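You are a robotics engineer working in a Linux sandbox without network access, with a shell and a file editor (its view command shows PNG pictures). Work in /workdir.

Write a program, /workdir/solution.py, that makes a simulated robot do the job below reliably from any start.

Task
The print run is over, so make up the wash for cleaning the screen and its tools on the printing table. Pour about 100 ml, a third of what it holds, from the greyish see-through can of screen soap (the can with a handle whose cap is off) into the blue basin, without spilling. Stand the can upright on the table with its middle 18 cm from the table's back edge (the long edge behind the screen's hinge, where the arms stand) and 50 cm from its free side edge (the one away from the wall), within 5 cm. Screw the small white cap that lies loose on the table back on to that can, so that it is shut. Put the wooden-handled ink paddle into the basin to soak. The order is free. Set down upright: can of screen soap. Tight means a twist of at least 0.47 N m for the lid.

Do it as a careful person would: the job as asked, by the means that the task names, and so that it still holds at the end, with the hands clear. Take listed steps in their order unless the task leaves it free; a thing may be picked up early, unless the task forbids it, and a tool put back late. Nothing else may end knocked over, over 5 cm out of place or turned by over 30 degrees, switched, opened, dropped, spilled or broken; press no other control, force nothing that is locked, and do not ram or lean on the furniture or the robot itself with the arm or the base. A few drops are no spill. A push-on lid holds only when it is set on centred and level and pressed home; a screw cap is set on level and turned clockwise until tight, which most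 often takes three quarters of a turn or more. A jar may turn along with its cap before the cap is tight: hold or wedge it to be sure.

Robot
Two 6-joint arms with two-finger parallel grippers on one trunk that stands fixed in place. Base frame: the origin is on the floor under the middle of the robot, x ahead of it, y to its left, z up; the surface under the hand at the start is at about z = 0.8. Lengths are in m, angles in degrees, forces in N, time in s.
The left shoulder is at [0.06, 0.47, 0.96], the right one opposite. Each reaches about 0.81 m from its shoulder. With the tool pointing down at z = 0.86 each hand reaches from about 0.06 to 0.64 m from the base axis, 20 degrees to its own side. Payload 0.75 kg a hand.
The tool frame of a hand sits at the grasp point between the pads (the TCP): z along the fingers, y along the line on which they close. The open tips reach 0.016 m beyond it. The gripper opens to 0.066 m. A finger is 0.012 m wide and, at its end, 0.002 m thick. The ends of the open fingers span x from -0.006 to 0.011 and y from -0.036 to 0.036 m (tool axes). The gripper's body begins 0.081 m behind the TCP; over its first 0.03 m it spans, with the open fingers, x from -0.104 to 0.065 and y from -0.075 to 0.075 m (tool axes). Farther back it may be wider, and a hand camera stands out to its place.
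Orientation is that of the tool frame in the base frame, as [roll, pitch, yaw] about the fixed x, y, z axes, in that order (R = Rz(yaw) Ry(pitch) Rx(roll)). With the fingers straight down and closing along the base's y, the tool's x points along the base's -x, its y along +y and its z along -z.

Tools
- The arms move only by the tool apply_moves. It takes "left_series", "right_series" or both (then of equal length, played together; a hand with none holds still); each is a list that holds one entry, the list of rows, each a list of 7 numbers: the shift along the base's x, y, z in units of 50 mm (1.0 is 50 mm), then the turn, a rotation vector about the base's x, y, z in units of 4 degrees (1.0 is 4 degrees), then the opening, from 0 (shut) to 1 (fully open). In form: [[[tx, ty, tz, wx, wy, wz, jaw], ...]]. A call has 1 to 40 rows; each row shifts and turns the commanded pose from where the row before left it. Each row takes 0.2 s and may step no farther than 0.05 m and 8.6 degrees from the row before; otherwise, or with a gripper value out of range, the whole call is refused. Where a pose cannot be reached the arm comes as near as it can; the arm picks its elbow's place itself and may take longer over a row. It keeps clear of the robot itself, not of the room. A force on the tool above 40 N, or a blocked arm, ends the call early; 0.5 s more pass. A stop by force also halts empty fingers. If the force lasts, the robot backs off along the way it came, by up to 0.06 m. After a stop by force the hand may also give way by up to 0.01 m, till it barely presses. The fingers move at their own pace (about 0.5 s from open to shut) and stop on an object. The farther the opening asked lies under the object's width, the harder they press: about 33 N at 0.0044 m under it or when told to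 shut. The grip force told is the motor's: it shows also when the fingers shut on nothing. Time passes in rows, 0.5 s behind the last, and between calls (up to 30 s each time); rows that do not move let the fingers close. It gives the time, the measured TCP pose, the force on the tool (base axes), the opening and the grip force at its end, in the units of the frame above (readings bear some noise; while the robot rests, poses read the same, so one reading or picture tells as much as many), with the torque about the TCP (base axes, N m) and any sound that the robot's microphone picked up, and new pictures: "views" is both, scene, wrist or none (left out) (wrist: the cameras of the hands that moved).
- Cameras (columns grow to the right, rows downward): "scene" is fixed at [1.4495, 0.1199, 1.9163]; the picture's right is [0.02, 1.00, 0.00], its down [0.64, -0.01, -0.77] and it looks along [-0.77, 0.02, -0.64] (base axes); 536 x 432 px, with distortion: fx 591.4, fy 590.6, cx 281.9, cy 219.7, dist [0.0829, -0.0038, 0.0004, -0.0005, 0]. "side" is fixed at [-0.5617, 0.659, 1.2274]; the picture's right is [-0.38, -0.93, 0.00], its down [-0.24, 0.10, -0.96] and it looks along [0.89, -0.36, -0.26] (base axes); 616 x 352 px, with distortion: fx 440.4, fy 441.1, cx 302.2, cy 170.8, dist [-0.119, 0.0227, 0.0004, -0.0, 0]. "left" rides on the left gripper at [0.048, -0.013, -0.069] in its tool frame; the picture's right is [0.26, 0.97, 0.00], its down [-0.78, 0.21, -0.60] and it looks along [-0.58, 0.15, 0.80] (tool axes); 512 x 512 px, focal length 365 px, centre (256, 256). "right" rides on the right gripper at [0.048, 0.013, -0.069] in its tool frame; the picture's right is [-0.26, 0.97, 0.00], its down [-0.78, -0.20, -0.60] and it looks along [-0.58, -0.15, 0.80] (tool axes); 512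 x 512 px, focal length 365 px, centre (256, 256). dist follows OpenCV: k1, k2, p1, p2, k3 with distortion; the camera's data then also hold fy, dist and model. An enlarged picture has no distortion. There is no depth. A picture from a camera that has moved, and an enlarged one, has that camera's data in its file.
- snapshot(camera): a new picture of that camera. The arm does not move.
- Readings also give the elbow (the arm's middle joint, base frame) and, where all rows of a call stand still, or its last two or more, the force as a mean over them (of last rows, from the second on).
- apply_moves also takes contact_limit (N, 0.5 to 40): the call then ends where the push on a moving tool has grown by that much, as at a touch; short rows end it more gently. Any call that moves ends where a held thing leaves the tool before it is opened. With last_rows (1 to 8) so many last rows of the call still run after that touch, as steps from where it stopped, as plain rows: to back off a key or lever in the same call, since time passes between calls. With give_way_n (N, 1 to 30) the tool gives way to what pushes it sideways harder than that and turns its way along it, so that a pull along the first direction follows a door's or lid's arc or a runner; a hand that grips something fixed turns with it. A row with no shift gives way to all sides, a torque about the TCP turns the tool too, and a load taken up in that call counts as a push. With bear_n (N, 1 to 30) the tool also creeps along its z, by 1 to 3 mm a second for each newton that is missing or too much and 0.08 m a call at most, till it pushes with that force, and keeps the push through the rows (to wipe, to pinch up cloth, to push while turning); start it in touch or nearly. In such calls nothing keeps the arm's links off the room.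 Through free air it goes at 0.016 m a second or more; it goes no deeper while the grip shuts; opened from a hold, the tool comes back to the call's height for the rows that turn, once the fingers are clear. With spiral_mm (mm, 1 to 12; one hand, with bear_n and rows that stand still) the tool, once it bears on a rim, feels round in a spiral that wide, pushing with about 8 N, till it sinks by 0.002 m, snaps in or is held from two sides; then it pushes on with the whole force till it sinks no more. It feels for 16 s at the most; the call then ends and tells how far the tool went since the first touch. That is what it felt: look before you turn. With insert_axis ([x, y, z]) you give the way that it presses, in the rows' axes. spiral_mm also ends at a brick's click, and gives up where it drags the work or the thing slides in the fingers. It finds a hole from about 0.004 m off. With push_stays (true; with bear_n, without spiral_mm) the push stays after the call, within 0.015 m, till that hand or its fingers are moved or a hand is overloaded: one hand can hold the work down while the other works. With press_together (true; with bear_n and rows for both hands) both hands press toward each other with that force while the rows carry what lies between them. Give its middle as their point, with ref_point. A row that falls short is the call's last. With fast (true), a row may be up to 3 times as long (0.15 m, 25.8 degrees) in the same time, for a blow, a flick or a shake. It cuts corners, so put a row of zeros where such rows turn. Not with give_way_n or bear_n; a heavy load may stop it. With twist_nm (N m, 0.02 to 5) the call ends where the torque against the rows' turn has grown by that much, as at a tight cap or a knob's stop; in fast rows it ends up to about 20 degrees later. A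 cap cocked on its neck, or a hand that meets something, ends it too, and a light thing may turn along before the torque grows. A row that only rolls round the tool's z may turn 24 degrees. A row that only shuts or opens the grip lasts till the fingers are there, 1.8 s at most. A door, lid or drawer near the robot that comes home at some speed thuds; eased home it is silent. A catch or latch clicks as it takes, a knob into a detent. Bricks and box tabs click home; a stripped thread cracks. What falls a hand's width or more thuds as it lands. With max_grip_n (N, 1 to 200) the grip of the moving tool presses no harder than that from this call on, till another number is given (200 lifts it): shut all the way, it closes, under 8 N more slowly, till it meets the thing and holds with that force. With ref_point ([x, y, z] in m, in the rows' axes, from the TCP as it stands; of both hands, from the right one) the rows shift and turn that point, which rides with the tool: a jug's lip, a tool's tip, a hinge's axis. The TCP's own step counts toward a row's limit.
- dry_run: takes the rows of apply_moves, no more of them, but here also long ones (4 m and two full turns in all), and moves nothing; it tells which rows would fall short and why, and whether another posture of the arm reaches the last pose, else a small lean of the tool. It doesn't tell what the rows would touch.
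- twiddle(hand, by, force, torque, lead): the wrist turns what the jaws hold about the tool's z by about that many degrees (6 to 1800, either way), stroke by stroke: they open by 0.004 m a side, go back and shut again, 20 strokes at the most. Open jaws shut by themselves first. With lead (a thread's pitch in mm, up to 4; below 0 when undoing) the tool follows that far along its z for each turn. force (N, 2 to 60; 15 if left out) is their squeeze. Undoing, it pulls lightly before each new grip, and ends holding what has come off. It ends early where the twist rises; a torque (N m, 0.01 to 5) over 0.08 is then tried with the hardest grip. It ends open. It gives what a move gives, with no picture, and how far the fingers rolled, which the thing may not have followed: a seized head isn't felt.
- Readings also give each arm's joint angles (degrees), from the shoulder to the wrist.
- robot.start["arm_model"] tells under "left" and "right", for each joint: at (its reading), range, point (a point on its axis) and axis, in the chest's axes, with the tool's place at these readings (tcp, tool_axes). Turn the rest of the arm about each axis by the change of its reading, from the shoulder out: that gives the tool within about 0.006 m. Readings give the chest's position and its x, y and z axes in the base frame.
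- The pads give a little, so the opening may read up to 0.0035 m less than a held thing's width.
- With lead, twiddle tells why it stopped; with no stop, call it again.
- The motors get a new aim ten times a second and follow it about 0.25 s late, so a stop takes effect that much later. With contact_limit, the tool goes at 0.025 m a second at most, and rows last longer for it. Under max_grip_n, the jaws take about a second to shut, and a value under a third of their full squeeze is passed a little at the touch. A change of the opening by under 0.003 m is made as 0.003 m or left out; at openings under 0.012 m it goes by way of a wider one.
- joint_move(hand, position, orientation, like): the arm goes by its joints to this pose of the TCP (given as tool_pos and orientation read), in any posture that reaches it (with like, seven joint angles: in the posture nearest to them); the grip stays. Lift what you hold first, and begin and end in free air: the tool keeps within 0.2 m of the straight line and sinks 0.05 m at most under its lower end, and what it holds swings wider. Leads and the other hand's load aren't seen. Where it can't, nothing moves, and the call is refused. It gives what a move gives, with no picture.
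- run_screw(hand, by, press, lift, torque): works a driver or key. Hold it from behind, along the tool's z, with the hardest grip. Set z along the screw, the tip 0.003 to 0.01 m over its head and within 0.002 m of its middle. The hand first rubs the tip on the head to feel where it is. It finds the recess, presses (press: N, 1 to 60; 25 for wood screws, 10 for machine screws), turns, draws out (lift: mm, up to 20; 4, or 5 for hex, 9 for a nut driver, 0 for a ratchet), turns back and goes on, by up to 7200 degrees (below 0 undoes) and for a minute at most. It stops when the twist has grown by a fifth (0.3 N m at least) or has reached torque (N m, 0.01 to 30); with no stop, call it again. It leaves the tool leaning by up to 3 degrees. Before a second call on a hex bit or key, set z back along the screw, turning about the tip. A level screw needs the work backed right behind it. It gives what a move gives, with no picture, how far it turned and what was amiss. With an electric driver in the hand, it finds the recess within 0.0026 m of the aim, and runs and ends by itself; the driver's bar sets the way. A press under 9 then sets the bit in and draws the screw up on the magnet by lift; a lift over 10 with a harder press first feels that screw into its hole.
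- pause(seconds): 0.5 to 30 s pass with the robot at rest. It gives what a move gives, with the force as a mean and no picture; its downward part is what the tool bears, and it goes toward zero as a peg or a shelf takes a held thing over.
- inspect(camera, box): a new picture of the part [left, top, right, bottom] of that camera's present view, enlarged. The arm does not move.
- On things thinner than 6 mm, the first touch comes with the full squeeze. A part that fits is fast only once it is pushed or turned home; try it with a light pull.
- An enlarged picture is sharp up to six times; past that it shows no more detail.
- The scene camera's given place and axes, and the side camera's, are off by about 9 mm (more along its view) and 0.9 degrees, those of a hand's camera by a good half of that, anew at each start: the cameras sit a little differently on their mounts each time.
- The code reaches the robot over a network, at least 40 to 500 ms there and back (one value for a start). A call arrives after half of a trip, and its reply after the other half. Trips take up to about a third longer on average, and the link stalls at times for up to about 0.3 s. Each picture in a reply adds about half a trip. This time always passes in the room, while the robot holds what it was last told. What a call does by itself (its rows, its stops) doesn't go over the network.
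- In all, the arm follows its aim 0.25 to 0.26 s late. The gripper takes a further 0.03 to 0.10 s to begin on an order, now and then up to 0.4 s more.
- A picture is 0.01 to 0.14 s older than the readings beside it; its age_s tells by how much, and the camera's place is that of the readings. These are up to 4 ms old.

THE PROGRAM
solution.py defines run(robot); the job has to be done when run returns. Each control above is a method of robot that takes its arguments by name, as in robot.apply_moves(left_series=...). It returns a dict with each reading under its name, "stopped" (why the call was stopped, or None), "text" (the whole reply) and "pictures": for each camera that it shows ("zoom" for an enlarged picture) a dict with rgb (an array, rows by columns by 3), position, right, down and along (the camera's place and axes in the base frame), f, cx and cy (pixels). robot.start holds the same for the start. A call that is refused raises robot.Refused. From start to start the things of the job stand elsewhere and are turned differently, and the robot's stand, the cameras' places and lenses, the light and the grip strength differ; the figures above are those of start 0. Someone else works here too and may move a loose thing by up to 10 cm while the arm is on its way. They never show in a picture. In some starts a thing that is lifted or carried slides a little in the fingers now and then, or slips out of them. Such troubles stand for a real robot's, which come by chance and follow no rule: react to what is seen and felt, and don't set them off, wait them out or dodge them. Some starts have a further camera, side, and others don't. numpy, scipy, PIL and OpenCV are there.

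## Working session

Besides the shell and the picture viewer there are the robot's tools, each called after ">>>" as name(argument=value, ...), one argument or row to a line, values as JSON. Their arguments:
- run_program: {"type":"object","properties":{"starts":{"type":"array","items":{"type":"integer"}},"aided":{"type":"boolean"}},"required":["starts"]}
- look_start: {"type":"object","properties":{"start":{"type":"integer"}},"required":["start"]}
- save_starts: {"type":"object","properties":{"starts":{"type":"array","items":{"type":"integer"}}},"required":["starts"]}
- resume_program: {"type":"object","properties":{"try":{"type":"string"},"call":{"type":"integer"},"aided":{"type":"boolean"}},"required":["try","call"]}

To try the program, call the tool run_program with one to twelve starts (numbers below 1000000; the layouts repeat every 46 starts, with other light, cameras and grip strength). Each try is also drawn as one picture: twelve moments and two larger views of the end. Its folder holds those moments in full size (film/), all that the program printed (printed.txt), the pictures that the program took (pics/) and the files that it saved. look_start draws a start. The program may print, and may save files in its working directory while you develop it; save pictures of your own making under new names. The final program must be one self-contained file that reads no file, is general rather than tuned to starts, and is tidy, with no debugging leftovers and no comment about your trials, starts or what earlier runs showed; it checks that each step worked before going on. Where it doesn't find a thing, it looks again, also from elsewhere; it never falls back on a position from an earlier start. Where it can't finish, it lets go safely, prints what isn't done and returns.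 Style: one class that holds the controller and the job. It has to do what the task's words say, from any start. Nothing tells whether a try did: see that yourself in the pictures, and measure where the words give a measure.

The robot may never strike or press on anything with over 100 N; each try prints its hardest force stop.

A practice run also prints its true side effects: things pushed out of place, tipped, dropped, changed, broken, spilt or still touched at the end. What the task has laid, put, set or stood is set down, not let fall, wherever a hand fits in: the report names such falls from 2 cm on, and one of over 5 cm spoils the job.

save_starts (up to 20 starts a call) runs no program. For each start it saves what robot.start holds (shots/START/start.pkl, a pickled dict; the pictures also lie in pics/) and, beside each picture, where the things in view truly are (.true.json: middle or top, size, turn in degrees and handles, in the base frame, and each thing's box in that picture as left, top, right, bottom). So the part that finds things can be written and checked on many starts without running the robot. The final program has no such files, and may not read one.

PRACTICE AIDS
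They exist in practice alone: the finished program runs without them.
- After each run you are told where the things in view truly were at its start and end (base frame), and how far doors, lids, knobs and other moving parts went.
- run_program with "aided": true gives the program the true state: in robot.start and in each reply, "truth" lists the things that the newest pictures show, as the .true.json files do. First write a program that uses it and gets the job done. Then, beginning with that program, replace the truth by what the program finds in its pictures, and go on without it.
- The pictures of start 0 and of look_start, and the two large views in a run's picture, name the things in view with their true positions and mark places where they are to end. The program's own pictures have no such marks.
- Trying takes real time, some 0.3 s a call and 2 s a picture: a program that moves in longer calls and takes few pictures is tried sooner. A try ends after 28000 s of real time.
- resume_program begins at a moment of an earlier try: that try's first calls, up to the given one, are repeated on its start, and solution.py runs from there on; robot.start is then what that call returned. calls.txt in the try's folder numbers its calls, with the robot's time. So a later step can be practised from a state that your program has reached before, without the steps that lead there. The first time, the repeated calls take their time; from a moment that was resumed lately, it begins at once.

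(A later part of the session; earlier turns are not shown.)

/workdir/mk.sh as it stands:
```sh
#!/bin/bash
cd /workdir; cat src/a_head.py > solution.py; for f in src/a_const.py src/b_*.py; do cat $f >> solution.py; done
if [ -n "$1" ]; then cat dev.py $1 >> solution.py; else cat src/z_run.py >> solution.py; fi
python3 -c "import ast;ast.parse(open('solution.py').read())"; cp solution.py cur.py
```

```bash
cd /workdir && cat src/b_3can.py src/b_4pour.py
```

```text
    # ---- moving the can ----

    def table_place(self, offsets):
        return np.array([self.back_edge, self.side_edge, TABLE_Z]) + offsets

    def clear_of_cap(self, places):
        return np.full(len(places), 1.0) if self.cap is None else span(places, self.cap.place)

    def clear_of_paddle(self, places):
        if self.paddle is None:
            return np.full(len(places), 1.0)
        line = self.paddle.place + np.linspace(-PADDLE_HALF, PADDLE_HALF, 9)[:, None] * heading(self.paddle.yaw)
        return span(places[:, None], line).min(1)

    def free_places(self):
        """Places on the table where the can could stand."""
        x, y = combinations(np.arange(-0.1, 0.061, 0.02), np.arange(-0.28, 0.081, 0.02))
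        places = self.table_place(GOAL + np.column_stack([x, y, 0 * x]))
        return places[(span(places, self.basin) > BASIN_RADIUS + 0.08) & (self.clear_of_cap(places) > 0.09)
                      & (self.clear_of_paddle(places) > 0.085)]

    def neck_pose(self, place, toward, kind):
        lean, roll, height = NECK_GRIPS[kind].T
        return at_height(place, height + self.can_height - CAN_HEIGHT), attitude(toward, lean, roll)

    @staticmethod
    def hover(p, R):
        """The place over a grip from which the whole hand is higher than the can."""
        lowest = in_pose(p, R, HAND_POINTS)[..., 2].min(-1)
        return p + np.multiply.outer(TABLE_Z + CAN_HEIGHT + 0.035 - lowest, UP)

    def grip_costs(self, hand, places):
        """Costs by place, turn of the can, and heading and kind of the grip as the can stands now."""
        n, toward, kind = combinations(np.arange(len(places)), TURNS, np.arange(len(NECK_GRIPS)))
        p, R = self.neck_pose(places[n], toward, kind)
        way = np.stack([p, p + (LIFT + SAG) * UP, self.hover(p, R)], 1)
        costs = self.ease(hand, way, np.stack([R] * 3, 1), [True, True, False]).reshape(len(places), len(TURNS), -1)
        handle = np.abs(wrap(self.can.yaw - TURNS))[:, None]
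        beside = (handle < 62) | ((handle > 130) & (NECK_GRIPS[:, 0] <= 40))
        return by_turn(costs) + np.where(beside, 0, np.inf)

    def carry_way(self, start, toward, kind, place, swing):
        """Poses of the hand while the lifted can goes from a start to a place and turns by an angle."""
        share = np.linspace(0, 1, 13)
        spots = start[..., None, :] + share[:, None] * (place - start)[..., None, :]
        p, R = self.neck_pose(spots, np.expand_dims(toward, -1) + share * np.expand_dims(swing, -1),
                              np.expand_dims(kind, -1).T)
        return p + LIFT * UP, R

    def plan_move(self, wanted):
        """The next move toward a wanted stand of the can: hand, heading and kind of grip, place, turn.

        wanted gives the costs by place and turn. None if no move is worth its price.
        """
        places = np.vstack([self.can.place, self.free_places()])
        grips = {hand: self.grip_costs(hand, places) for hand in SIDE}
        cost = wanted(places, grips) + np.zeros(len(TURNS))
        effort = MOVE_PRICE + span(places, self.can.place)[:, None] + np.abs(wrap(TURNS)) / 1000
        best, least = (cost[0, 0], None), cost.min()
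        for moves in (1, 2, 3):
            if best[0] < least + moves * DETOUR_PRICE - 1.5:
                break
            for hand in SIDE:
                total = (cost + effort)[..., None, None] + grips[hand] + grips[hand][0, 0]
                order = np.argsort(total, None)[:min(1500, (total < best[0]).sum())]
                n, k, j, kind = np.unravel_index(order, total.shape)
                for swing in (TURNS[k], TURNS[k] - 360) if len(order) else ():
                    p, R = self.carry_way(self.can.place, TURNS[j], kind, places[n], swing)
                    sums = total.flat[order] + np.maximum(self.ease(hand, p, R), self.ease(hand, p + SAG * UP, R))
                    sums[span(p, self.basin).min(1) < min(BASIN_RADIUS + 0.075, span(self.can.place, self.basin))] = np.inf
                    m = sums.argmin()
                    if sums[m] < best[0]:
                        best = sums[m], (hand, TURNS[j[m]], kind[m], places[n[m]], swing[m])
            onward = [np.where(np.isfinite(grip[0, 0]), np.inf, (cost[..., None, None] + grip).min((0, 1))) + grip
                      for grip in grips.values()]
            cost = np.minimum(cost, np.min(onward, (0, 3, 4)) + DETOUR_PRICE)
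        if not np.isfinite(best[0]):
            raise Trouble("there is no way to move the can to where it is needed")
        return best[1]

    def take_can(self, hand, toward, kind):
        """Grip the can by its neck. False if it is no longer where it was seen, or the grip fails."""
        p, R = self.neck_pose(self.can.place, toward, kind)
        below = p - at_height(self.can.place, self.can_height)
        self.travel(hand, (self.hover(p, R), R), rest=2)
        for rise, reach in ((0.035, 0.022), (0.0, 0.012), (0.0, 0.008)):
            top = self.find_top(self.look(hand), reach)
            if top is None:
                break
            self.reach(hand, (top + below + rise * UP, R), tries=1 if rise else 4)
        else:
            self.held = SimpleNamespace(top=-R.T @ below, axes=self.where(hand)[1].T, aim=self.aim[hand],
                                        reading=self.reading(hand))
            if self.seize(hand, WIDTH["cap" if "cap" in self.stowed else "neck"]):
                return True
        self.let_go(hand)
        return False

    def slide(self, hand):
        """How far the can has sunk in the fingers; infinite where its mouth is not to be seen there."""
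        cam = self.tinted(self.picture(hand))
        cam.clear[:] = 1
        top = find_circle(cam, MOUTH_RIM, self.held.top, 0.012, 0.016, self.held.axes)
        self.scores["slide"] = cam.score, top is not None and (top - self.held.top) @ self.held.axes * 1e3
        return np.inf if top is None else (self.held.top - top) @ self.held.axes[:, 2]

    def lift_can(self, hand, height):
        """Raise the can by a height, whatever the arm sags. False if it has left the fingers."""
        goal = self.where(hand)[0][2] + height
        for _ in range(4):
            missing = goal - self.where(hand)[0][2]
            if missing < 0.008 or not self.holds(hand):
                break
            self.shift(hand, (missing + 0.01) * UP, step=0.015, rest=1)
        return self.holds(hand)

    def carry(self, hand, poses):
        """Take the can through poses, the aim above them by as much as the arm sags. False if that fails."""
        stops, sag = 0, None
        while poses and stops < 3 and self.holds(hand):
            sag = sag if stops else (self.aim[hand][0] - self.reading(hand)[0])[2]
            if self.follow(hand, [(p + sag * UP, R) for p, R in poses[:4]], step=0.02, step_turn=5.0):
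                poses = poses[4:]
            elif self.holds(hand):
                stops += 1
                self.loaded_bend = min(self.loaded_bend + 3, LOADED_BEND + 15)
                self.shift(hand, sag * UP, step=0.02)
        return not poses and self.holds(hand)

    def set_can_down(self, hand, pose):
        """Lower the can until the table has taken its weight, and let go."""
        self.look(hand)
        p, R = self.where(hand)
        aim_p, aim_R = self.as_true(hand, self.aim[hand])
        over = np.r_[(aim_p + pose[0] - p)[:2], aim_p[2]]
        self.follow(hand, [(over, aim_R)], step=0.015)
        lag = (self.held.aim[0] - self.held.reading[0])[2]
        self.follow(hand, [(np.r_[over[:2], pose[0][2] + lag - 0.003], pose[1])], step=0.008, rest=2)
        self.can.place = at_height(self.where(hand)[0], 0)
        self.let_go(hand)

    def can_stands(self, hand):
        return self.find_top(self.look(hand), 0.022) is not None

    def arrange(self, wanted):
        """Move the can, in as many steps as it takes, until it stands as wanted."""
        for _ in range(10):
            self.need("can", "basin")
            move = self.plan_move(wanted)
            if move is None:
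                return
            hand, toward, kind, place, swing = move
            self.make_room_for(hand)
            moved = self.take_can(hand, toward, kind)
            if moved:
                way = list(zip(*self.carry_way(self.can.place, toward, kind, place, swing)))
                if self.lift_can(hand, LIFT) and self.carry(hand, way[1:]):
                    self.can.yaw += swing
                else:
                    moved = False
                p, R = way[-1] if moved else self.where(hand)
                self.set_can_down(hand, (self.neck_pose(p, 0, kind)[0], R))
            if not (moved and self.can_stands(hand)):
                self.look_round()
        raise Trouble("the can did not get to where it is needed")
    # ---- pouring ----

    def pour_pose(self, toward, side, tilt):
        """The hand over the basin, the can tipped sideways by a tilt, its lowest corner clear of the rim."""
        angle = np.radians(tilt)
        height = np.maximum(0.225, 0.15 + 0.155 * np.cos(angle) + 0.05 * np.sin(angle))
        place = self.basin - 0.02 * np.expand_dims(side, -1) * heading(toward + 90)
        lean, roll, _ = NECK_GRIPS[-1]
        return at_height(place, height), turn(-np.expand_dims(side * tilt, -1) * heading(toward)) @ attitude(toward, lean, roll)

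    def plan_tilt(self):
        """The heading of the left hand over the basin, and the side to which it tips the can."""
        toward, side = combinations(np.arange(-105, -29, 7.5), (-1, 1))
        p, R = self.pour_pose(toward[:, None], side[:, None], np.arange(0, 111, 10))
        costs = self.ease("left", p + SAG * UP, R) + 0.1 * (side > 0) + np.abs(toward + 70) / 500
        if not np.isfinite(costs.min()):
            raise Trouble("the left arm cannot tip the can over the basin")
        return toward[costs.argmin()], side[costs.argmin()]

    def pour_way(self, start, grip):
        """Poses of the hand from a stand of the can to over the basin, rising as it comes near."""
        toward, side = self.plan_tilt()
        end = self.pour_pose(toward, side, 0)[0]
        p, R = self.carry_way(start, grip, -1, end, wrap(toward - grip))
        return at_height(p, np.interp(span(p, self.basin), [0.27, 0.45], [end[2] - TABLE_Z, 0.2])), R

    def pour_costs(self, places, grips):
        """Costs by place, turn of the can and heading of the grip with which the left hand would pour."""
        n, grip = combinations(np.arange(len(places)), TURNS)
        p, R = self.pour_way(places[n], grip)
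        return grips["left"][..., -1] + by_turn(self.ease("left", p + SAG * UP, R).reshape(len(places), -1))

    def roomy(self, places):
        """A cost for standing the can near the cap or the paddle."""
        return -3 * (np.minimum(self.clear_of_cap(places), 0.16) + np.minimum(self.clear_of_paddle(places), 0.16))[:, None]

    def plan_pour(self):
        """Bring the can to where it can be taken for pouring; gives the heading of that grip."""
        self.arrange(lambda places, grips: self.pour_costs(places, grips).min(2) + self.roomy(places))
        places = self.can.place[None]
        return TURNS[self.pour_costs(places, {"left": self.grip_costs("left", places)})[0, 0].argmin()]

    def pool_radius(self, cam):
        """The radius of the round pool on the basin's floor."""
        x, y, _ = self.basin
        points = grid(x - 0.12, x + 0.12, y - 0.12, y + 0.12, 0.0012, 0.005)
        blue, seen = rectify(cam, cam.blue, points)
        at_rim = on_plane(cam, project(cam, points), BASIN_HEIGHT)
        seen &= span(at_rim, self.basin) < BASIN_RADIUS - 0.016
        points, wet = points[seen], -blue[seen]

        def gains(middle):
            return np.bincount((span(points, middle) / 0.0005).astype(int), wet, 240)[:240].cumsum()

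        middle, _ = best_of(lambda x: np.array([gains(middle).max() for middle in x]), self.basin[:2], [0.008] * 2, [0.004] * 2)
        return 0.0005 * gains(middle).argmax()

    def tilt(self, hand):
        """How far the held can is tipped."""
        return np.degrees(np.arccos((self.where(hand)[1] @ self.held.axes)[2, 2]))

    def gauge(self, cam):
        """Wait for the stream to end and add up what the last bit of tilt has poured.

        The pool's growth tells it; where fresh soap spreads inside the pool, or the floor is covered, the tilt does.
        """
        def radius_now():
            return self.pool_radius(self.close_up(cam, at_height(self.basin, 0.02), BASIN_RADIUS))

        if self.flow_tilt is None and radius_now() < 0.012:
            return
        self.call("pause", seconds=4.5)
        radius, tilt = radius_now(), self.tilt("left")
        grown = max(0, POOL_VOLUME * radius**2 - self.pool)
        due = TILT_VOLUME * max(0, tilt - (self.flow_tilt or tilt))
        self.poured += grown if grown > 0.6 * due and radius < 0.102 else max(grown, due)
        self.pool, self.flow_tilt = self.pool + grown, max(tilt, self.flow_tilt or 0)
        self.note("pool", round(tilt, 1), self.T and self.T["soap"]["tilt"], round(radius * 1e3, 1), round(grown), round(due), round(self.poured), self.width("left"))

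    def dose(self, cam):
        """Tip the can bit by bit until enough is poured or the grip gives, and raise it again."""
        toward, side = self.plan_tilt()
        if not self.carry("left", [self.pour_pose(toward, side, tilt) for tilt in range(0, 71, 10)]):
            return
        lag = self.as_true("left", self.aim["left"])[0] - self.where("left")[0]
        tilt, width = 76, self.width("left")
        while self.poured < DOSE - 5 and tilt < 112:
            p, R = self.pour_pose(toward, side, tilt)
            if not self.follow("left", [(p + lag, R)], step_turn=2) or self.width("left") < width - 0.002:
                break
            self.gauge(cam)
            tilt += min(2, (DOSE - self.poured) / TILT_VOLUME)
        back = [self.pour_pose(toward, side, angle) for angle in range(80, -1, -10)]
        self.follow("left", [(p + lag, R) for p, R in back], step=0.02, step_turn=5)

    def basin_view(self):
        """A picture of the basin by the right hand, in which the basin is found anew."""
        for side, slope in ((-115, 52), (-100, 45), (-125, 58)):
            cam = self.view_from("right", self.basin, side, slope, 0.5, (25, 12, 0.2))
            place = self.find_basin([cam]) if cam and cam.located else None
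            self.note("basin", place, self.scores["basin"])
            if place is not None:
                if span(place, self.basin) > 0.012:
                    self.basin = place
                return cam
        return None

    def pour(self):
        for _ in range(6):
            grip = self.plan_pour()
            self.make_room_for("left")
            if not self.take_can("left", grip, -1):
                self.look_round()
                continue
            home, way = self.where("left"), list(zip(*self.pour_way(self.can.place, grip)))
            seat = self.slide("left")
            try:
                if self.lift_can("left", way[0][0][2] - home[0][2]) and self.carry("left", way[1:]):
                    cam = self.basin_view()
                    if cam and self.slide("left") < min(seat, 0.002) + 0.005:
                        self.dose(cam)
            finally:
                self.park("right")
                nearest = np.argmin([span(p, self.where("left")[0]) for p, _ in way])
                self.carry("left", way[nearest::-1] + [(home[0] + LIFT * UP, home[1])])
                self.set_can_down("left", home)
            if not self.can_stands("left"):
                self.look_round()
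            if self.poured >= DOSE - 10:
                return
        raise Trouble(f"only about {self.poured:.0f} ml are poured")
```

```bash
cd /workdir && cat src/b_5pick.py src/b_6cap.py dev.py e14.py
```

```text
    # ---- the flat things: cap and paddle ----

    @staticmethod
    def pinch_pose(place, R):
        """The hand that pinches a flat thing whose underside is at a place, its fingertips just higher than that."""
        lowest = ((TIP_CORNERS - PINCH) @ np.swapaxes(R, -1, -2))[..., 2].min(-1)
        return place + np.multiply.outer(0.002 - lowest, UP) - R @ PINCH, R

    def pinch_spot(self, name):
        thing = getattr(self, name)
        return thing.place + (name == "paddle") * PADDLE_PINCH * heading(thing.yaw)

    def pinches(self, name, most_lean):
        """The tool axes with which a flat thing can be pinched, and their costs."""
        ways = self.paddle.yaw + np.array([0, 180]) if name == "paddle" else TURNS
        toward, lean, roll = combinations(ways, np.arange(0, most_lean + 1, 7.5), (0, 180))
        R = attitude(toward, lean, roll)
        tips = in_pose(*self.pinch_pose(self.pinch_spot(name), R), FINGER_POINTS[::3]).reshape(-1, 3)
        clear = self.clear_of_cap(tips) if name == "paddle" else self.clear_of_paddle(tips)
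        return R, lean / 100 + 2.0 * (clear.reshape(-1, 2).min(1) < 0.028)

    def pinch_costs(self, hand, p, R):
        return self.ease(hand, np.stack([p - APPROACH * R[..., 2], p, p + 0.1 * UP], -2), np.stack([R] * 3, -3), False)

    def choose_pinch(self, p, R, costs, keep_clear=None):
        """The index of the cheapest pinch (its poses on the second axis); the can is moved if it hinders them all."""
        usable = np.flatnonzero(np.isfinite(costs))
        if not len(usable):
            raise Trouble("a thing lies out of reach")
        points = in_pose(p[usable], R[usable], np.vstack([HAND_POINTS, BODY_POINTS - APPROACH * UP])).reshape(len(usable), -1, 3)
        low = points[..., 2] < TABLE_Z + CAN_HEIGHT + 0.03

        def costs_with(places):
            gap = np.where(low, span(points, places[:, None, None]), 1).min(-1)
            if keep_clear is not None:
                gap = np.minimum(gap, span(keep_clear, places[:, None]).min(-1, keepdims=True))
            return np.where(gap > 0.095, costs[usable] + 0.006 / np.clip(gap - 0.07, 0.025, 0.06), np.inf)

        self.arrange(lambda places, _: costs_with(places).min(1)[:, None])
        return usable[costs_with(self.can.place[None]).argmin()]

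    def pinch(self, name, hand, R):
        """Come down on a flat thing and take it. False if it is no longer where it was seen, or the grip fails."""
        planned = getattr(self, name)
        pose = self.pinch_pose(self.pinch_spot(name), R)
        self.make_room_for(hand)
        self.travel(hand, (pose[0] - APPROACH * R[:, 2], R), rest=2)
        for back in (0.055, 0.015, 0.0):
            cam = self.look(hand)
            if back:
                found = getattr(self, "find_" + name)([cam], planned)
                self.note("sight", name, found, self.scores[name])
                if found is None or span(found.place, planned.place) > 0.025:
                    break
                setattr(self, name, found)
                pose = self.pinch_pose(self.pinch_spot(name), spin(found.yaw - planned.yaw) @ R)
            self.reach(hand, (pose[0] - back * pose[1][:, 2], pose[1]), tries=1 if back > 0.03 else 4)
        else:
            p, R = self.where(hand)
            self.pinched = SimpleNamespace(place=R.T @ (found.place - p), axes=R.T @ spin(found.yaw))
            if self.seize(hand, WIDTH[name]):
                return True
        self.let_go(hand)
        return False

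    def hand_for(self, place, axes):
        """The pose of the hand that has the pinched thing at a place and in given axes."""
        R = axes @ self.pinched.axes.T
        return place - R @ self.pinched.place, R

    def lay(self, name, hand, place, yaw):
        """Lay the pinched thing on the table."""
        for rise, tries in ((0.02, 2), (0.004, 3), (-0.001, 1)):
            self.reach(hand, self.hand_for(place + rise * UP, spin(yaw)), tries=tries)
            if rise > 0.01:
                self.look(hand)
        self.let_go(hand, WIDTH[name] + 0.02)
        found = getattr(self, "find_" + name)([self.look(hand)], SimpleNamespace(place=place, yaw=yaw))
        setattr(self, name, found)

    def shift_flat(self, name, place, swing=0):
        """Have the right hand lay a flat thing elsewhere, carrying it low."""
        thing, (R, costs) = getattr(self, name), self.pinches(name, 45)
        share = np.linspace(0, 1, 5)
        places = thing.place + share[:, None] * (place - thing.place)
        spots = places + spin(share * swing) @ (self.pinch_spot(name) - thing.place)
        p, R = self.pinch_pose(spots, spin(share * swing) @ R[:, None])
        costs = costs + self.pinch_costs("right", p, R).max(1) + self.ease("right", p, R, False)
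        ends = in_pose(places, spin(thing.yaw + share * swing), np.array([[-1, 0, 0], [1, 0, 0]]) * PADDLE_HALF)
        k = self.choose_pinch(p, R, costs, ends.reshape(-1, 3) if name == "paddle" else None)
        if not self.pinch(name, "right", R[k, 0]):
            return self.look_round()
        yaws = getattr(self, name).yaw + share * swing
        self.follow("right", [self.hand_for(spot + 0.045 * UP, spin(yaw)) for spot, yaw in zip(places, yaws)])
        if self.holds("right"):
            return self.lay(name, "right", place, yaws[-1])
        self.let_go("right")
        return self.look_round()

    def basin_room(self, points):
        """The least distance of points (on the last axis) from the basin's wall and rim."""
        radius, height = span(points, self.basin), points[..., 2] - TABLE_Z
        wall = np.interp(height, [0, BASIN_HEIGHT], [BASIN_FLOOR, BASIN_RADIUS - 0.005])
        return np.maximum(height - BASIN_HEIGHT, wall - radius).min(-1)

    def paddle_way(self, yaw):
        """Places and axes of the paddle from over where it lies, to over the basin and down to its floor."""
        share = np.linspace(0, 1, 7)
        start, over = at_height(self.paddle.place, 0.21), at_height(self.basin, 0.21)
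        turns = self.paddle.yaw + np.r_[share, 1, 1] * wrap(yaw - self.paddle.yaw)
        places = [*(start + share[:, None] * (over - start)), at_height(self.basin, 0.1), at_height(self.basin, 0.01)]
        return np.array(places), spin(turns)

    def soak_paddle(self):
        for _ in range(7):
            self.need("paddle", "basin", "can")
            if span(self.paddle.place, self.basin) < 0.05:
                self.paddle = None
                self.stowed.add("paddle")
                return
            R, costs = self.pinches("paddle", 37.5)
            p, R = self.pinch_pose(self.pinch_spot("paddle"), R)
            costs = costs + self.pinch_costs("left", p, R)
            onward = []
            for yaw in TURNS:
                places, axes = self.paddle_way(yaw)
                swing = axes @ spin(-self.paddle.yaw)
                way = places + np.einsum("wij,gj->gwi", swing, p - self.paddle.place), swing @ R[:, None]
                room = self.basin_room(in_pose(way[0][:, -1], way[1][:, -1], HAND_POINTS))
                free = self.way_costs("left", way[0][:, 1:], way[1][:, 1:], False)
                onward.append(np.where(room > 0.02, free + 0.004 / np.clip(room, 0.02, 0.05), np.inf))
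            costs = costs + np.min(onward, 0)
            if not np.isfinite(costs.min()):
                self.shift_flat("paddle", np.array([self.back_edge + 0.07, min(0.03, self.basin[1] - 0.3), TABLE_Z]),
                                wrap(2 * (self.paddle.yaw - 105)) / -2)
                continue
            k = self.choose_pinch(p[:, None], R[:, None], costs, self.paddle.place + np.outer([-1, 1], PADDLE_HALF * heading(self.paddle.yaw)))
            if not (self.pinch("paddle", "left", R[k]) and self.sink_paddle(TURNS[np.argmin(onward, 0)[k]])):
                self.look_round()
        raise Trouble("the paddle did not get into the basin")

    def sink_paddle(self, yaw):
        """Lay the pinched paddle on the basin's floor. True if it is then seen there."""
        way = [self.hand_for(*pose) for pose in zip(*self.paddle_way(yaw))]
        self.reach("left", (self.where("left")[0] + 0.1 * UP, self.where("left")[1]), tries=1)
        if not (self.holds("left") and self.follow("left", way[:-2], rest=2) and self.holds("left")):
            self.put_back("left")
            return False
        self.look("left")
        self.reach("left", way[-2], tries=2)
        self.reach("left", (way[-1][0] + 0.025 * UP, way[-1][1]), tries=3)
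        self.reach("left", way[-1], within=0.004, tries=2)
        self.let_go("left", 0.045)
        self.paddle = self.find_paddle([self.look("left")], SimpleNamespace(place=self.basin, yaw=yaw))
        self.note("soaked", self.paddle, self.scores["paddle"])
        return self.paddle is not None

    # ---- capping ----

    @staticmethod
    def handle_way(place, yaw):
        """Poses of the left hand on its way to the can's handle: high, before it, and on it (on the last axis)."""
        R = attitude(yaw + 180, 75, 180)
        p = at_height(place + 0.055 * heading(yaw), 0.136)
        before = p - 0.05 * R[..., 2]
        return np.stack([before + 0.12 * UP, before, p], -2), np.stack([R] * 3, -3)

    def screw_costs(self, places):
        """Costs by place of the can and heading of the right hand that stands upright over it."""
        n, toward = combinations(np.arange(len(places)), TURNS)
        p, R = self.pinch_pose(at_height(places[n], CAP_SEAT - CAP_HEIGHT), attitude(toward))
        costs = self.ease("right", np.stack([p, p + 0.06 * UP], 1), np.stack([R, R], 1))
        return costs.reshape(len(places), -1)

    def capping_costs(self, places, _):
        """Costs by place and turn of the can for holding it with the left hand and capping it with the right."""
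        n, swing = combinations(np.arange(len(places)), TURNS)
        costs = self.ease("left", *self.handle_way(places[n], self.can.yaw + swing), False).reshape(len(places), -1)
        return costs + np.where(self.clear_of_cap(places) > 0.16, self.screw_costs(places).min(1), np.inf)[:, None]

    def hold_handle(self):
        """Pinch the can's handle with the left hand, so that the can cannot turn."""
        self.make_room_for("left")
        for stage, tries in enumerate((0, 2, 4)):
            p, R = self.handle_way(self.can.place, self.can.yaw)
            if tries:
                self.reach("left", (p[stage], R[stage]), tries=tries)
            else:
                self.travel("left", (p[stage], R[stage]), rest=2)
            if stage < 2 and self.find_top(self.look("left"), 0.022) is None:
                break
        else:
            if self.seize("left", WIDTH["handle"]):
                return True
        self.release_handle()
        return False

    def release_handle(self):
        self.grip("left", OPENING)
        p, R = self.where("left")
        self.reach("left", (p - 0.05 * R[:, 2], R), tries=1)
        self.reach("left", (self.hover(p - 0.05 * R[:, 2], R), R), tries=1)

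    def seat_cap(self):
        """Set the pinched cap level on the can's neck. True if it has sunk over it."""
        away = np.abs(wrap(TURNS - self.can.yaw - 180))
        R = attitude(TURNS[(self.screw_costs(self.can.place[None])[0] + away / 200).argmin()])
        axes = spin(bearing(R[:, 0]) - bearing(self.pinched.axes[0]))
        beside = self.hand_for(at_height(self.can.place - 0.032 * R[:, 0], CAN_HEIGHT + 0.035), axes)
        p, R = self.where("right")
        self.follow("right", [(np.r_[p[:2], beside[0][2] + 0.01], R)])
        if not self.holds("right"):
            return False
        self.travel("right", beside, rest=2)
        cam = self.tinted(self.picture("right"))
        cam.clear[:] = 1
        rise = CAP_HEIGHT * self.pinched.axes[:, 2]
        top = find_circle(cam, CAP_TOP, self.pinched.place + rise, 0.008, 0.012, self.pinched.axes)
        self.note("inhand", top, self.pinched.place + rise, cam.score)
        mouth = self.find_top(self.look("right"), 0.022)
        if top is None or mouth is None:
            return False
        self.pinched.place = top - rise
        for height, within in ((0.008, 0.002), (0.004, 0.001)):
            self.reach("right", self.hand_for(at_height(mouth, CAN_HEIGHT + height), axes), within)
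            self.look("right")
        self.rel("over")
        for search in ({}, {"spiral_mm": 5}):
            self.play("right", [], rest=14, bear_n=4, insert_axis=[0, 0, -1], **search)
            self.aim["right"] = self.reading("right")
            self.look("right")
            self.rel("on")
            p, R = self.where("right")
            self.note("seat", p + R @ top)
            if (p + R @ top)[2] < TABLE_Z + CAP_SEAT + 0.005:
                return self.holds("right")
        return False

    def roll(self, by, step, rise=0.0, **options):
        """Roll the right hand about the cap's axis, clockwise from above. True if nothing ended it early."""
        (p, R), middle = self.aim["right"], self.pinched.place * [1, 1, 0]
        shares = np.linspace(0, 1, int(abs(by) / step) + 2)[1:]
        return self.play("right", [(p + R @ (middle - spin(share * by) @ middle) + share * rise * UP, R @ spin(share * by))
                                   for share in shares], **options)

    def regrip_cap(self, seat):
        """Let go of the cap, roll the wrist all the way back and take the cap again."""
        self.jaw["right"] = 1.0
        self.shift("right", 0.003 * UP, rest=2)
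        self.shift("right", 0.027 * UP)
        self.roll(-ROLL_END - self.joints("right")[5], 8, rest=1)
        R = self.where("right")[1]
        self.reach("right", self.hand_for(seat, spin(bearing((R @ self.pinched.axes)[:, 0]))))
        return abs(self.grip("right", 0) - WIDTH["cap"]) < 0.004

    def tighten(self):
        """Turn the snug cap on in small steps; gives the greatest twist that the wrist felt."""
        most = 0
        for _ in range(6):
            self.roll(7, 2)
            most = max(most, -np.dot(self.state["right_ft_torque"], self.reading("right")[1][:, 2]))
            self.note("twist", most)
            if most > FIRM_TWIST:
                break
        return most

    def screw_cap(self):
        """Turn the seated cap down stroke by stroke. True once the twist tells that it is tight."""
        self.save("seated")
        p, R = self.where("right")
        seat, snug = p + R @ self.pinched.place - 0.001 * UP, False
        for _ in range(8):
            if self.joints("right")[5] > ROLL_END - (45 if snug else 15) and not self.regrip_cap(seat):
                break
            if not snug:
                by = ROLL_END - self.joints("right")[5]
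                snug = not self.roll(by, 6, -THREAD_PITCH * by / 360, twist_nm=SNUG_TWIST)
                self.call("snapshot", camera="right"); self.rel("stroke")
            elif self.tighten() > TIGHT_TWIST:
                self.call("snapshot", camera="right"); self.rel("tight")
                return True
            else:
                snug = False
        return False

    def cap_can(self):
        for _ in range(6):
            self.need("cap", "can", "basin")
            spot = np.array([self.back_edge + 0.12, max(self.side_edge + 0.08, -0.38), TABLE_Z])
            if span(self.cap.place, spot) > 0.04:
                swing = bearing(spot - shoulder("right")) - bearing(self.cap.place - shoulder("right"))
                self.shift_flat("cap", spot, swing)
                continue
            self.arrange(self.capping_costs)
            R, costs = self.pinches("cap", 0)
            p, R = self.pinch_pose(self.cap.place, R)
            k = self.choose_pinch(p[:, None], R[:, None], costs + self.pinch_costs("right", p, R))
            self.save("station")
            if not self.hold_handle():
                self.look_round()
                continue
            self.rel("handle")
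            seated = self.pinch("cap", "right", R[k]) and self.seat_cap()
            if seated:
                tight = self.screw_cap()
                self.let_go("right")
            elif self.jaw["right"] == 0:
                self.put_back("right")
            self.release_handle()
            if seated:
                self.cap, self.can_height = None, CAP_SEAT - 0.002
                self.stowed.add("cap")
                if not self.can_stands("right"):
                    self.look_round()
                if not tight:
                    raise Trouble("the cap is on, but does not get tight")
                return
            self.look_round()
        raise Trouble("the cap did not get on the can")

    # ---- the whole job ----

    def stand_can(self):
        def costs(places, _):
            middles = places[:, None] + 0.007 * heading(self.can.yaw + TURNS)
            miss = span(middles, self.table_place(GOAL))
            return np.where(miss < 0.025, 10 * miss, np.inf)

        self.arrange(costs)
import pickle, time as _time, traceback
np.set_printoptions(precision=4,suppress=True,linewidth=200)
class Dev(WashJob):
    def __init__(s,robot):
        s.log=[]; s.notes=[]; s.T={}; s.t0=_time.time()
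        for t in robot.start.get('truth',[]): s.T[t['name'].split()[-1]]=t
        super().__init__(robot)
    def call(s,name,**a):
        r=super().call(name,**a); s.log.append((name,a,r))
        for t in r.get('truth',[]): s.T[t['name'].split()[-1]]=t
        extra=[l for l in r['text'].split('\n') if not l.startswith(('left_','right_','chest','time_s','left joints','right joints','stops so far'))]
        if name not in('snapshot','inspect') and (extra or r['stopped']): s.note('  !',name,r['stopped'],extra)
        return r
    def note(s,*a):
        s.notes.append('[%d %.0f] '%(len(s.log),s.state['time_s'])+' '.join(str(np.round(x,4)) if isinstance(x,(np.ndarray,float)) else str(x) for x in a))
    def look(s,hand):
        c=super().look(hand); s.log.append(('cam',None,c)) if False else None
        s.cams.append((len(s.log),c))
        s.note('look',hand,getattr(c,'matches',0),np.round(s.error[hand][0]*1e3,1),np.round(turn_of(s.error[hand][1]),1)); return c
    cams=[]
    def st(s,h,tag=''):
        S=s.state; s.note(tag,h,'p',s.where(h)[0],'lag',np.round((s.reading(h)[0]-s.aim[h][0])*1e3,1),np.round(turn_of(s.reading(h)[1]@s.aim[h][1].T),1),'F',S[h+'_ft_force'],'T',S[h+'_ft_torque'],'w',S[h+'_gripper_width'],S[h+'_finger_force'],'q',np.round(s.joints(h)).astype(int))
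    def tr(s,n):
        t=s.T[n]; s.note('TRUE',n,t['centre'],t.get('yaw'),t.get('tilt'),{k:v for k,v in t.items() if k not in('name','centre','size','yaw','tilt','box')})
    def true_can(s):
        t=s.T['soap']; return at_height(np.array(t['centre'])-0.0145*heading(t['yaw']),0),t['yaw']
    def zoom(s,cam,P,half):
        pic=s.robot.start['pictures'].get(cam) or s.pics0[cam]; c=camera(pic); u,v=project(c,np.array(P)); H,W=c.rgb.shape[:2]
        hw=min(half*c.f/np.linalg.norm(P-c.p),W/2-1); hh=hw*H/W; u=np.clip(u,hw,W-hw); v=np.clip(v,hh,H-hh)
        return s.call('inspect',camera=cam,box=[int(u-hw),int(v-hh),int(u+hw),int(v+hh)])
    def truths(s):
        if not s.T: return
        mm=lambda a,b: None if a is None else np.round((a-b)[:2]*1e3).astype(int)
        ax,yaw=s.true_can(); p=s.paddle
        s.note('ERR basin',mm(s.basin,s.T['basin']['centre']),'can',s.can and (mm(s.can.place,ax),round(wrap(s.can.yaw-yaw))),'at',ax,yaw,'tilt',s.T['soap']['tilt'],'pad',p and (mm(p.place,s.T['paddle']['centre']),round(wrap(p.yaw-s.T['paddle']['yaw']))),'cap',s.cap and mm(s.cap.place,s.T['lid']['centre']) if 'lid' in s.T else s.cap)
    def plan_move(s,*a):
        m=super().plan_move(*a); s.note('MOVE',m); return m
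    def find_top(s,cam,reach):
        t=super().find_top(cam,reach); s.note('top',t,round(cam.score,2),'yaw',s.can.yaw,round(s.scores.get('yaw',0),2),s.T and s.T['soap']['yaw']); return t
    def take_can(s,h,*a):
        r=super().take_can(h,*a); s.st(h,'TAKE %s'%r); return r
    def let_go(s,h,*a):
        s.st(h,'letgo'); super().let_go(h,*a)
    def look_round(s):
        s.note('LOOKROUND'); super().look_round(); s.truths()
    def dump(s):
        def thin(c):
            if c is not None:
                for k in('shade','bright','wood','olive','blue','green','dull_yellow'): vars(c).pop(k,None)
        for c in [c for k,c in s.cams]+getattr(s,'views',[])+[c for z in getattr(s,'zs',[]) for c in z[3:]]: thin(c)
        for n,a,r in s.log: r.pop('pictures',None)
        s.state.pop('pictures',None)
        open('notes.txt','w').write('\n'.join(s.notes)+'\n')
        pickle.dump(dict(log=s.log,cams=s.cams,start=s.robot.start,vars={k:v for k,v in vars(s).items() if k not in('robot','log','notes','cams')}),open('log.pkl','wb'))
def run(robot):
    s=Dev(robot)
    try: experiment(s)
    except Exception: s.note(traceback.format_exc()); print(traceback.format_exc()[-700:])
    s.dump()
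def aid(s):
    s.basin=at_height(np.array(s.T['basin']['centre']),0); k=s.T['table']['top']; s.back_edge=k[0]-0.125; s.side_edge=k[1]-0.6
    p,y=s.true_can(); s.can=SimpleNamespace(place=p,yaw=y)
def _save(s,tag):
    v={k:v for k,v in vars(s).items() if k not in('robot','log','notes','cams','views','zs','state')}
    pickle.dump(v,open('ck_%s.pkl'%tag,'wb')); s.note('CHECKPOINT',tag,len(s.log))
def _restore(s,run,tag):
    vars(s).update(pickle.load(open('/workdir/runs/%s/ck_%s.pkl'%(run,tag),'rb')))
Dev.save=_save; Dev.restore=_restore
def _rel(s,tag):
    if s.T:
        ax,yaw=s.true_can(); l=s.T['lid']; s.note('REL',tag,'lid-axis',np.round((np.array(l['centre'])-ax)*1e3,1),'tilt',l['tilt'],'can yaw',yaw,s.T['soap']['tilt'],ax,'rel',wrap(l['yaw']-yaw))
    s.st('right'); s.st('left')
Dev.rel=_rel
def _slide(s,h):
    v=WashJob.slide(s,h); s.note('slide',v,s.scores['slide'],s.width(h)); return v
Dev.slide=_slide
def experiment(s):
    s.views=s.survey(); s.truths(); s.note(s.scores)
    for f in (s.pour,s.soak_paddle,s.cap_can,s.stand_can):
        s.note('STEP',f.__name__); s.save(f.__name__); f(); s.truths()
    s.park('left'); s.park('right'); s.note('ALLDONE'); print('ALLDONE',round(s.poured))
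```

```bash
cd /workdir && cat q21.py q21all.sh n.sh && cat ed.py && time ./q21all.sh 0 2>&1 | cut -c1-420
```

```text
from off import *
from lib import truth
class Sim(WashJob):
    def __init__(s,st,rng=None):
        s.error={h:(np.zeros(3),np.eye(3)) for h in SIDE}; s.out=[]; s.loaded_bend=LOADED_BEND; s.jaw=dict(left=1,right=1); s.stowed=set(); s.can_height=CAN_HEIGHT; s.scores={}; s.rng=rng
        T=truth(st); k=T['table']['top']; s.back_edge=k[0]-.125; s.side_edge=k[1]-.6; s.basin=at_height(np.array(T['basin']['centre']),0)
        t=T['soap']; s.can=SimpleNamespace(place=at_height(np.array(t['centre'])-0.0145*heading(t['yaw']),0),yaw=t['yaw'])
        s.paddle=SimpleNamespace(place=at_height(np.array(T['paddle']['centre']),0),yaw=T['paddle']['yaw']); s.cap=SimpleNamespace(place=s.table_place(np.array([.15,.36,0])),yaw=0)
        s.moves=0
        if rng:
            for _ in range(200):
                th=getattr(s,rng.choice(['can','cap','paddle'])); old=th.place; th.place=old+rng.uniform(.05,.1)*heading(rng.uniform(0,360))
                if s.back_edge+.02<th.place[0]<s.back_edge+.26 and span(s.can.place,s.basin)>.21 and s.clear_of_cap(s.can.place[None])>.075 and s.clear_of_paddle(s.can.place[None])>.065 and s.clear_of_paddle(s.cap.place[None])>.04 and s.clear_of_paddle(s.basin[None])>.14: break
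                th.place=old
    def pp(s):
        p,R=s.pour_way(s.can.place,s.plan_pour()); p,R=s.pour_way(s.can.place,s.plan_pour()); s.out.append('P(%d)'%joints_for('left',p+SAG*UP,R)[:,2].min())
    def note(s,*a): pass
    def save(s,*a): pass
    def rel(s,*a): pass
    def arrange(s,wanted):
        for i in range(10):
            m=s.plan_move(wanted)
            if m is None: return
            p,R=s.carry_way(s.can.place,m[1],m[2],m[3],m[4]); s.out.append('%s%d/%d(%d)'%(m[0][0],m[2],m[4],joints_for(m[0],p+SAG*UP,R)[:,2].min())); s.can.place=m[3]+np.r_[np.random.randn(2)*.003,0]; s.can.yaw+=m[4]+np.random.randn()*2; s.moves+=1
        raise Trouble('too many')
    def pinch(s,name,hand,R):
        th=getattr(s,name); p,R=s.pinch_pose(s.pinch_spot(name),R); s.pinched=SimpleNamespace(place=R.T@(th.place-p),axes=R.T@spin(th.yaw)); s.out.append('%s-%s%d'%(name,hand[0],round(np.degrees(np.arccos(-R[2,2]))))); return True
    def follow(s,*a,**k): return True
    def holds(s,h): return True
    def lay(s,name,hand,place,yaw): setattr(s,name,SimpleNamespace(place=place,yaw=yaw*(name=='paddle')))
    def sink_paddle(s,yaw): s.out.append('yaw%d'%yaw); s.paddle.place=s.basin; return True
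    def let_go(s,h): pass
    def can_stands(s,h): return True
    def hold_handle(s): s.out.append('st(%.2f,%.2f) %d'%(*s.can.place[:2],wrap(s.can.yaw))); return True
    def seat_cap(s): return True
    def screw_cap(s): return True
    def release_handle(s): pass
    def look_round(s): raise Trouble('look round')
if __name__=='__main__':
  tot=0; seed=int(sys.argv[1]) if len(sys.argv)>1 else 0
  for st in (map(int,sys.argv[2:]) if sys.argv[2:] else range(46)):
    s=Sim(st,np.random.default_rng(st+100*seed) if seed else None); t0=time.time()
    try:
        for f in(s.pp,s.soak_paddle,s.cap_can,s.stand_can): f(); s.out.append('|')
    except Trouble as e: s.out.append('FAIL '+str(e))
    tot+=s.moves
    if not seed or 'FAIL' in s.out[-1] or s.moves>9: print(st,s.moves,' '.join(s.out),round(time.time()-t0))
  print(tot/46)
cd /workdir; ./mk.sh e14.py; (python3 q21.py ${1:-0} $(seq 0 22) > v/o1.txt 2>&1 & python3 q21.py ${1:-0} $(seq 23 45) > v/o2.txt 2>&1; wait); cat v/o1.txt v/o2.txt | sed 's/paddle/pd/g; s/ yaw[0-9]*//; s/ cap-r0 |/ |/' | cut -c1-190
#!/bin/bash
# n.sh run pattern width
grep -E "$2" /workdir/runs/$1/notes.txt | sed -E 's/np\.(float|int)[0-9]+//g; s/array//g; s/namespace//; s/ +/ /g' | cut -c1-${3:-200}
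def sub(f,a,b,n=1):
    s=open('src/'+f).read(); assert a in s,(f,a); open('src/'+f,'w').write(s.replace(a,b) if n==0 else s.replace(a,b,n))
def cut(f,a,b,new):
    s=open('src/'+f).read(); i=s.index(a); j=s.index(b,i) if b else len(s); open('src/'+f,'w').write(s[:i]+new+s[j:])
/workdir/q21.py:27: RuntimeWarning: invalid value encountered in arccos
  th=getattr(s,name); p,R=s.pinch_pose(s.pinch_spot(name),R); s.pinched=SimpleNamespace(place=R.T@(th.place-p),axes=R.T@spin(th.yaw)); s.out.append('%s-%s%d'%(name,hand[0],round(np.degrees(n
0 4 l3/30(67) P(59) | l3/0(77) pd-l0 | cap-r0 l3/-75(58) st(0.35,-0.08) 107 | r5/0(69) | 3
1 5 l3/15(62) P(66) | l3/0(70) pd-l0 | cap-r0 l3/-15(71) r1/-105(70) st(0.35,-0.15) 89 | r5/0(76) | 4
2 5 l3/-15(64) P(81) | l3/0(71) pd-l15 | cap-r0 l3/-30(70) r3/-90(68) st(0.48,-0.21) 141 | r5/-15(74) | 4
3 8 l3/-30(70) l5/-45(71) l5/-45(68) P(72) | pd-l30 | l5/15(69) cap-r15 l5/0(76) l5/0(75) r3/75(67) st(0.40,-0.16) 75 | r5/0(73) | 5
4 6 r4/-15(72) r3/-90(72) P(60) | pd-l0 | r3/0(71) cap-r8 l5/0(86) r1/120(71) st(0.36,-0.13) 85 | r5/0(76) | 5
5 6 r5/-15(72) r5/-15(60) P(59) | pd-l15 | r5/0(72) cap-r8 l4/0(71) r1/105(50) st(0.40,-0.21) 89 | r5/0(74) | 4
6 6 l5/-75(65) P(97) | pd-l15 | cap-r23 l4/15(78) l4/-15(78) l5/30(84) r5/45(75) st(0.40,-0.13) 67 | r5/0(58) | 5
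7 3 P(92) | pd-l8 | cap-r8 l3/-30(71) r1/-150(61) st(0.35,-0.18) 85 | r5/0(69) | 3
8 5 l3/0(71) P(80) | l3/15(72) pd-l0 | cap-r0 l3/0(75) r3/-90(68) st(0.47,-0.20) 137 | r5/-15(69) | 4
9 7 l3/15(59) l5/-15(66) P(58) | l5/30(66) pd-l23 | cap-r0 l5/0(72) r3/15(71) r1/135(61) st(0.40,-0.21) 89 | r5/0(74) | 4
10 6 l5/-30(67) P(95) | pd-l0 | cap-r15 l5/15(83) l4/-15(77) r4/15(70) r1/90(66) st(0.35,-0.12) 86 | r5/0(69) | 5
11 4 P(71) | pd-l8 | l5/0(71) cap-r8 l3/-30(71) r1/-150(60) st(0.35,-0.18) 91 | r5/0(69) | 4
Traceback (most recent call last):
  File "/workdir/q21.py", line 44, in <module>
    for f in(s.pp,s.soak_pd,s.cap_can,s.stand_can): f(); s.out.append('|')
                                                        ~^^
  File "/workdir/cur.py", line 1458, in cap_can
    self.shift_flat("cap", spot, swing)
    ~~~~~~~~~~~~~~~^^^^^^^^^^^^^^^^^^^^
  File "/workdir/cur.py", line 1257, in shift_flat
    if not self.pinch(name, "right", R[k, 0]):
           ~~~~~~~~~~^^^^^^^^^^^^^^^^^^^^^^^^
  File "/workdir/q21.py", line 27, in pinch
    th=getattr(s,name); p,R=s.pinch_pose(s.pinch_spot(name),R); s.pinched=SimpleNamespace(place=R.T@(th.place-p),axes=R.T@spin(th.yaw)); s.out.append('%s-%s%d'%(name,hand[0],round(np.degrees
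                                                                                                                                                                              ~~~~~^^^^^^^^^^^
ValueError: cannot convert float NaN to integer
23 9 l3/15(63) l3/15(69) l3/0(69) l3/0(69) P(64) | l3/0(69) pd-l0 | cap-r8 l3/15(73) r3/-120(66) r2/0(79) st(0.38,-0.18) 94 | r5/0(69) | 5
24 13 r5/0(80) r5/-30(73) r5/15(74) r5/-30(73) r5/15(74) r5/0(88) r0/60(79) r3/105(63) P(64) | r3/15(69) pd-l15 | r3/15(71) cap-r0 r3/0(71) r1/-165(71) st(0.37,-0.19) 93 | r5/0(76) | 6
25 6 l4/-15(74) l5/-30(75) P(71) | pd-l0 | l5/15(74) cap-r23 l5/0(76) r5/60(68) st(0.40,-0.13) 69 | r5/0(58) | 3
26 6 P(83) | l5/0(84) pd-l15 | cap-r0 l3/0(72) l5/0(88) r4/15(74) r1/90(64) st(0.35,-0.12) 78 | r5/0(69) | 5
27 7 r5/-30(75) r5/-30(77) r5/0(82) l5/-45(75) P(84) | pd-l15 | cap-r0 l5/15(72) r3/75(60) st(0.35,-0.13) 87 | r5/0(76) | 5
28 6 l5/-60(55) P(87) | pd-l0 | l5/0(74) cap-r15 l4/0(71) r4/0(72) r1/90(61) st(0.40,-0.16) 73 | r5/0(73) | 5
29 5 l3/0(67) P(63) | l3/0(76) pd-l15 | cap-r0 l3/-30(76) r3/-60(64) st(0.39,-0.17) 96 | r5/0(76) | 4
30 6 l5/-30(73) P(75) | pd-l0 | l5/30(76) cap-r8 l4/0(72) r4/0(74) r1/120(61) st(0.35,-0.12) 80 | r5/0(69) | 4
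31 5 l3/15(68) P(70) | l3/0(75) pd-l0 | cap-r0 l1/-90(71) r5/0(73) st(0.35,-0.12) 94 | r5/0(69) | 4
32 4 P(73) | pd-l15 | cap-r15 l5/15(73) l5/0(77) r1/120(69) st(0.39,-0.18) 90 | r5/0(73) | 4
33 6 r5/-30(76) r5/-15(76) l5/-45(53) P(80) | pd-l8 | cap-r8 r5/0(72) r1/90(52) st(0.35,-0.13) 79 | r5/0(76) | 4
34 5 P(87) | pd-l0 | cap-r15 l5/15(78) l5/15(71) r5/15(73) r1/90(53) st(0.35,-0.12) 85 | r5/0(69) | 5
35 5 r5/45(68) P(78) | pd-l23 | cap-r15 r5/0(74) r4/0(79) r1/120(73) st(0.35,-0.13) 86 | r5/0(76) | 4
36 10 r5/0(79) r1/-30(77) r1/-75(67) r5/0(76) P(70) | pd-l23 | l5/30(76) cap-r8 l3/-15(76) l3/0(76) r3/-15(70) r1/105(73) st(0.35,-0.12) 83 | r5/0(69) | 5
37 5 l4/-30(72) l4/-45(70) P(80) | pd-l7 | cap-r15 r5/0(74) r3/75(76) st(0.35,-0.13) 77 | r5/0(76) | 4
38 8 r5/0(80) r5/-15(90) r5/-15(89) r5/-75(70) P(60) | r3/0(77) pd-l7 | r5/45(72) cap-r15 l3/45(65) st(0.35,-0.07) 68 | r5/-15(72) | 4
39 7 r3/30(63) P(69) | r2/0(75) pd-l0 | r4/45(75) cap-r8 l1/30(77) l3/45(63) r1/30(76) st(0.35,-0.12) 87 | r5/0(69) | 4
40 9 l3/-45(71) l4/-30(75) l5/-60(80) P(86) | pd-l0 | cap-r23 l5/15(78) r4/-15(70) r4/-15(72) r4/15(73) r1/90(64) st(0.35,-0.12) 83 | r5/0(69) | 6
41 8 l5/-45(73) P(97) | l5/0(85) pd-l0 | cap-r0 l4/0(73) l4/-15(70) l4/-15(69) r4/0(82) r1/105(70) st(0.35,-0.12) 79 | r5/0(69) | 6
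42 6 l3/-15(67) P(76) | l5/0(73) pd-l8 | l5/0(74) cap-r15 l5/-15(74) r1/-150(60) st(0.40,-0.18) 96 | r5/-15(73) | 4
43 10 r5/30(72) r5/-15(89) r5/-15(88) r5/30(72) r5/-15(89) r5/-15(87) r5/30(73) r5/-15(87) r5/-15(86) r5/30(72) FAIL too many 3
44 5 l3/0(75) P(73) | pd-l0 | cap-r15 l3/-30(75) r3/0(71) r0/225(70) st(0.34,-0.13) 86 | r5/0(67) | 4
45 6 r5/-15(76) P(64) | r4/0(72) pd-l30 | r4/15(73) cap-r0 l1/30(72) r3/60(70) st(0.35,-0.18) 75 | r5/0(76) | 3
3.4130434782608696
real	1m44.131s
user	2m17.514s
sys	0m15.485s
```

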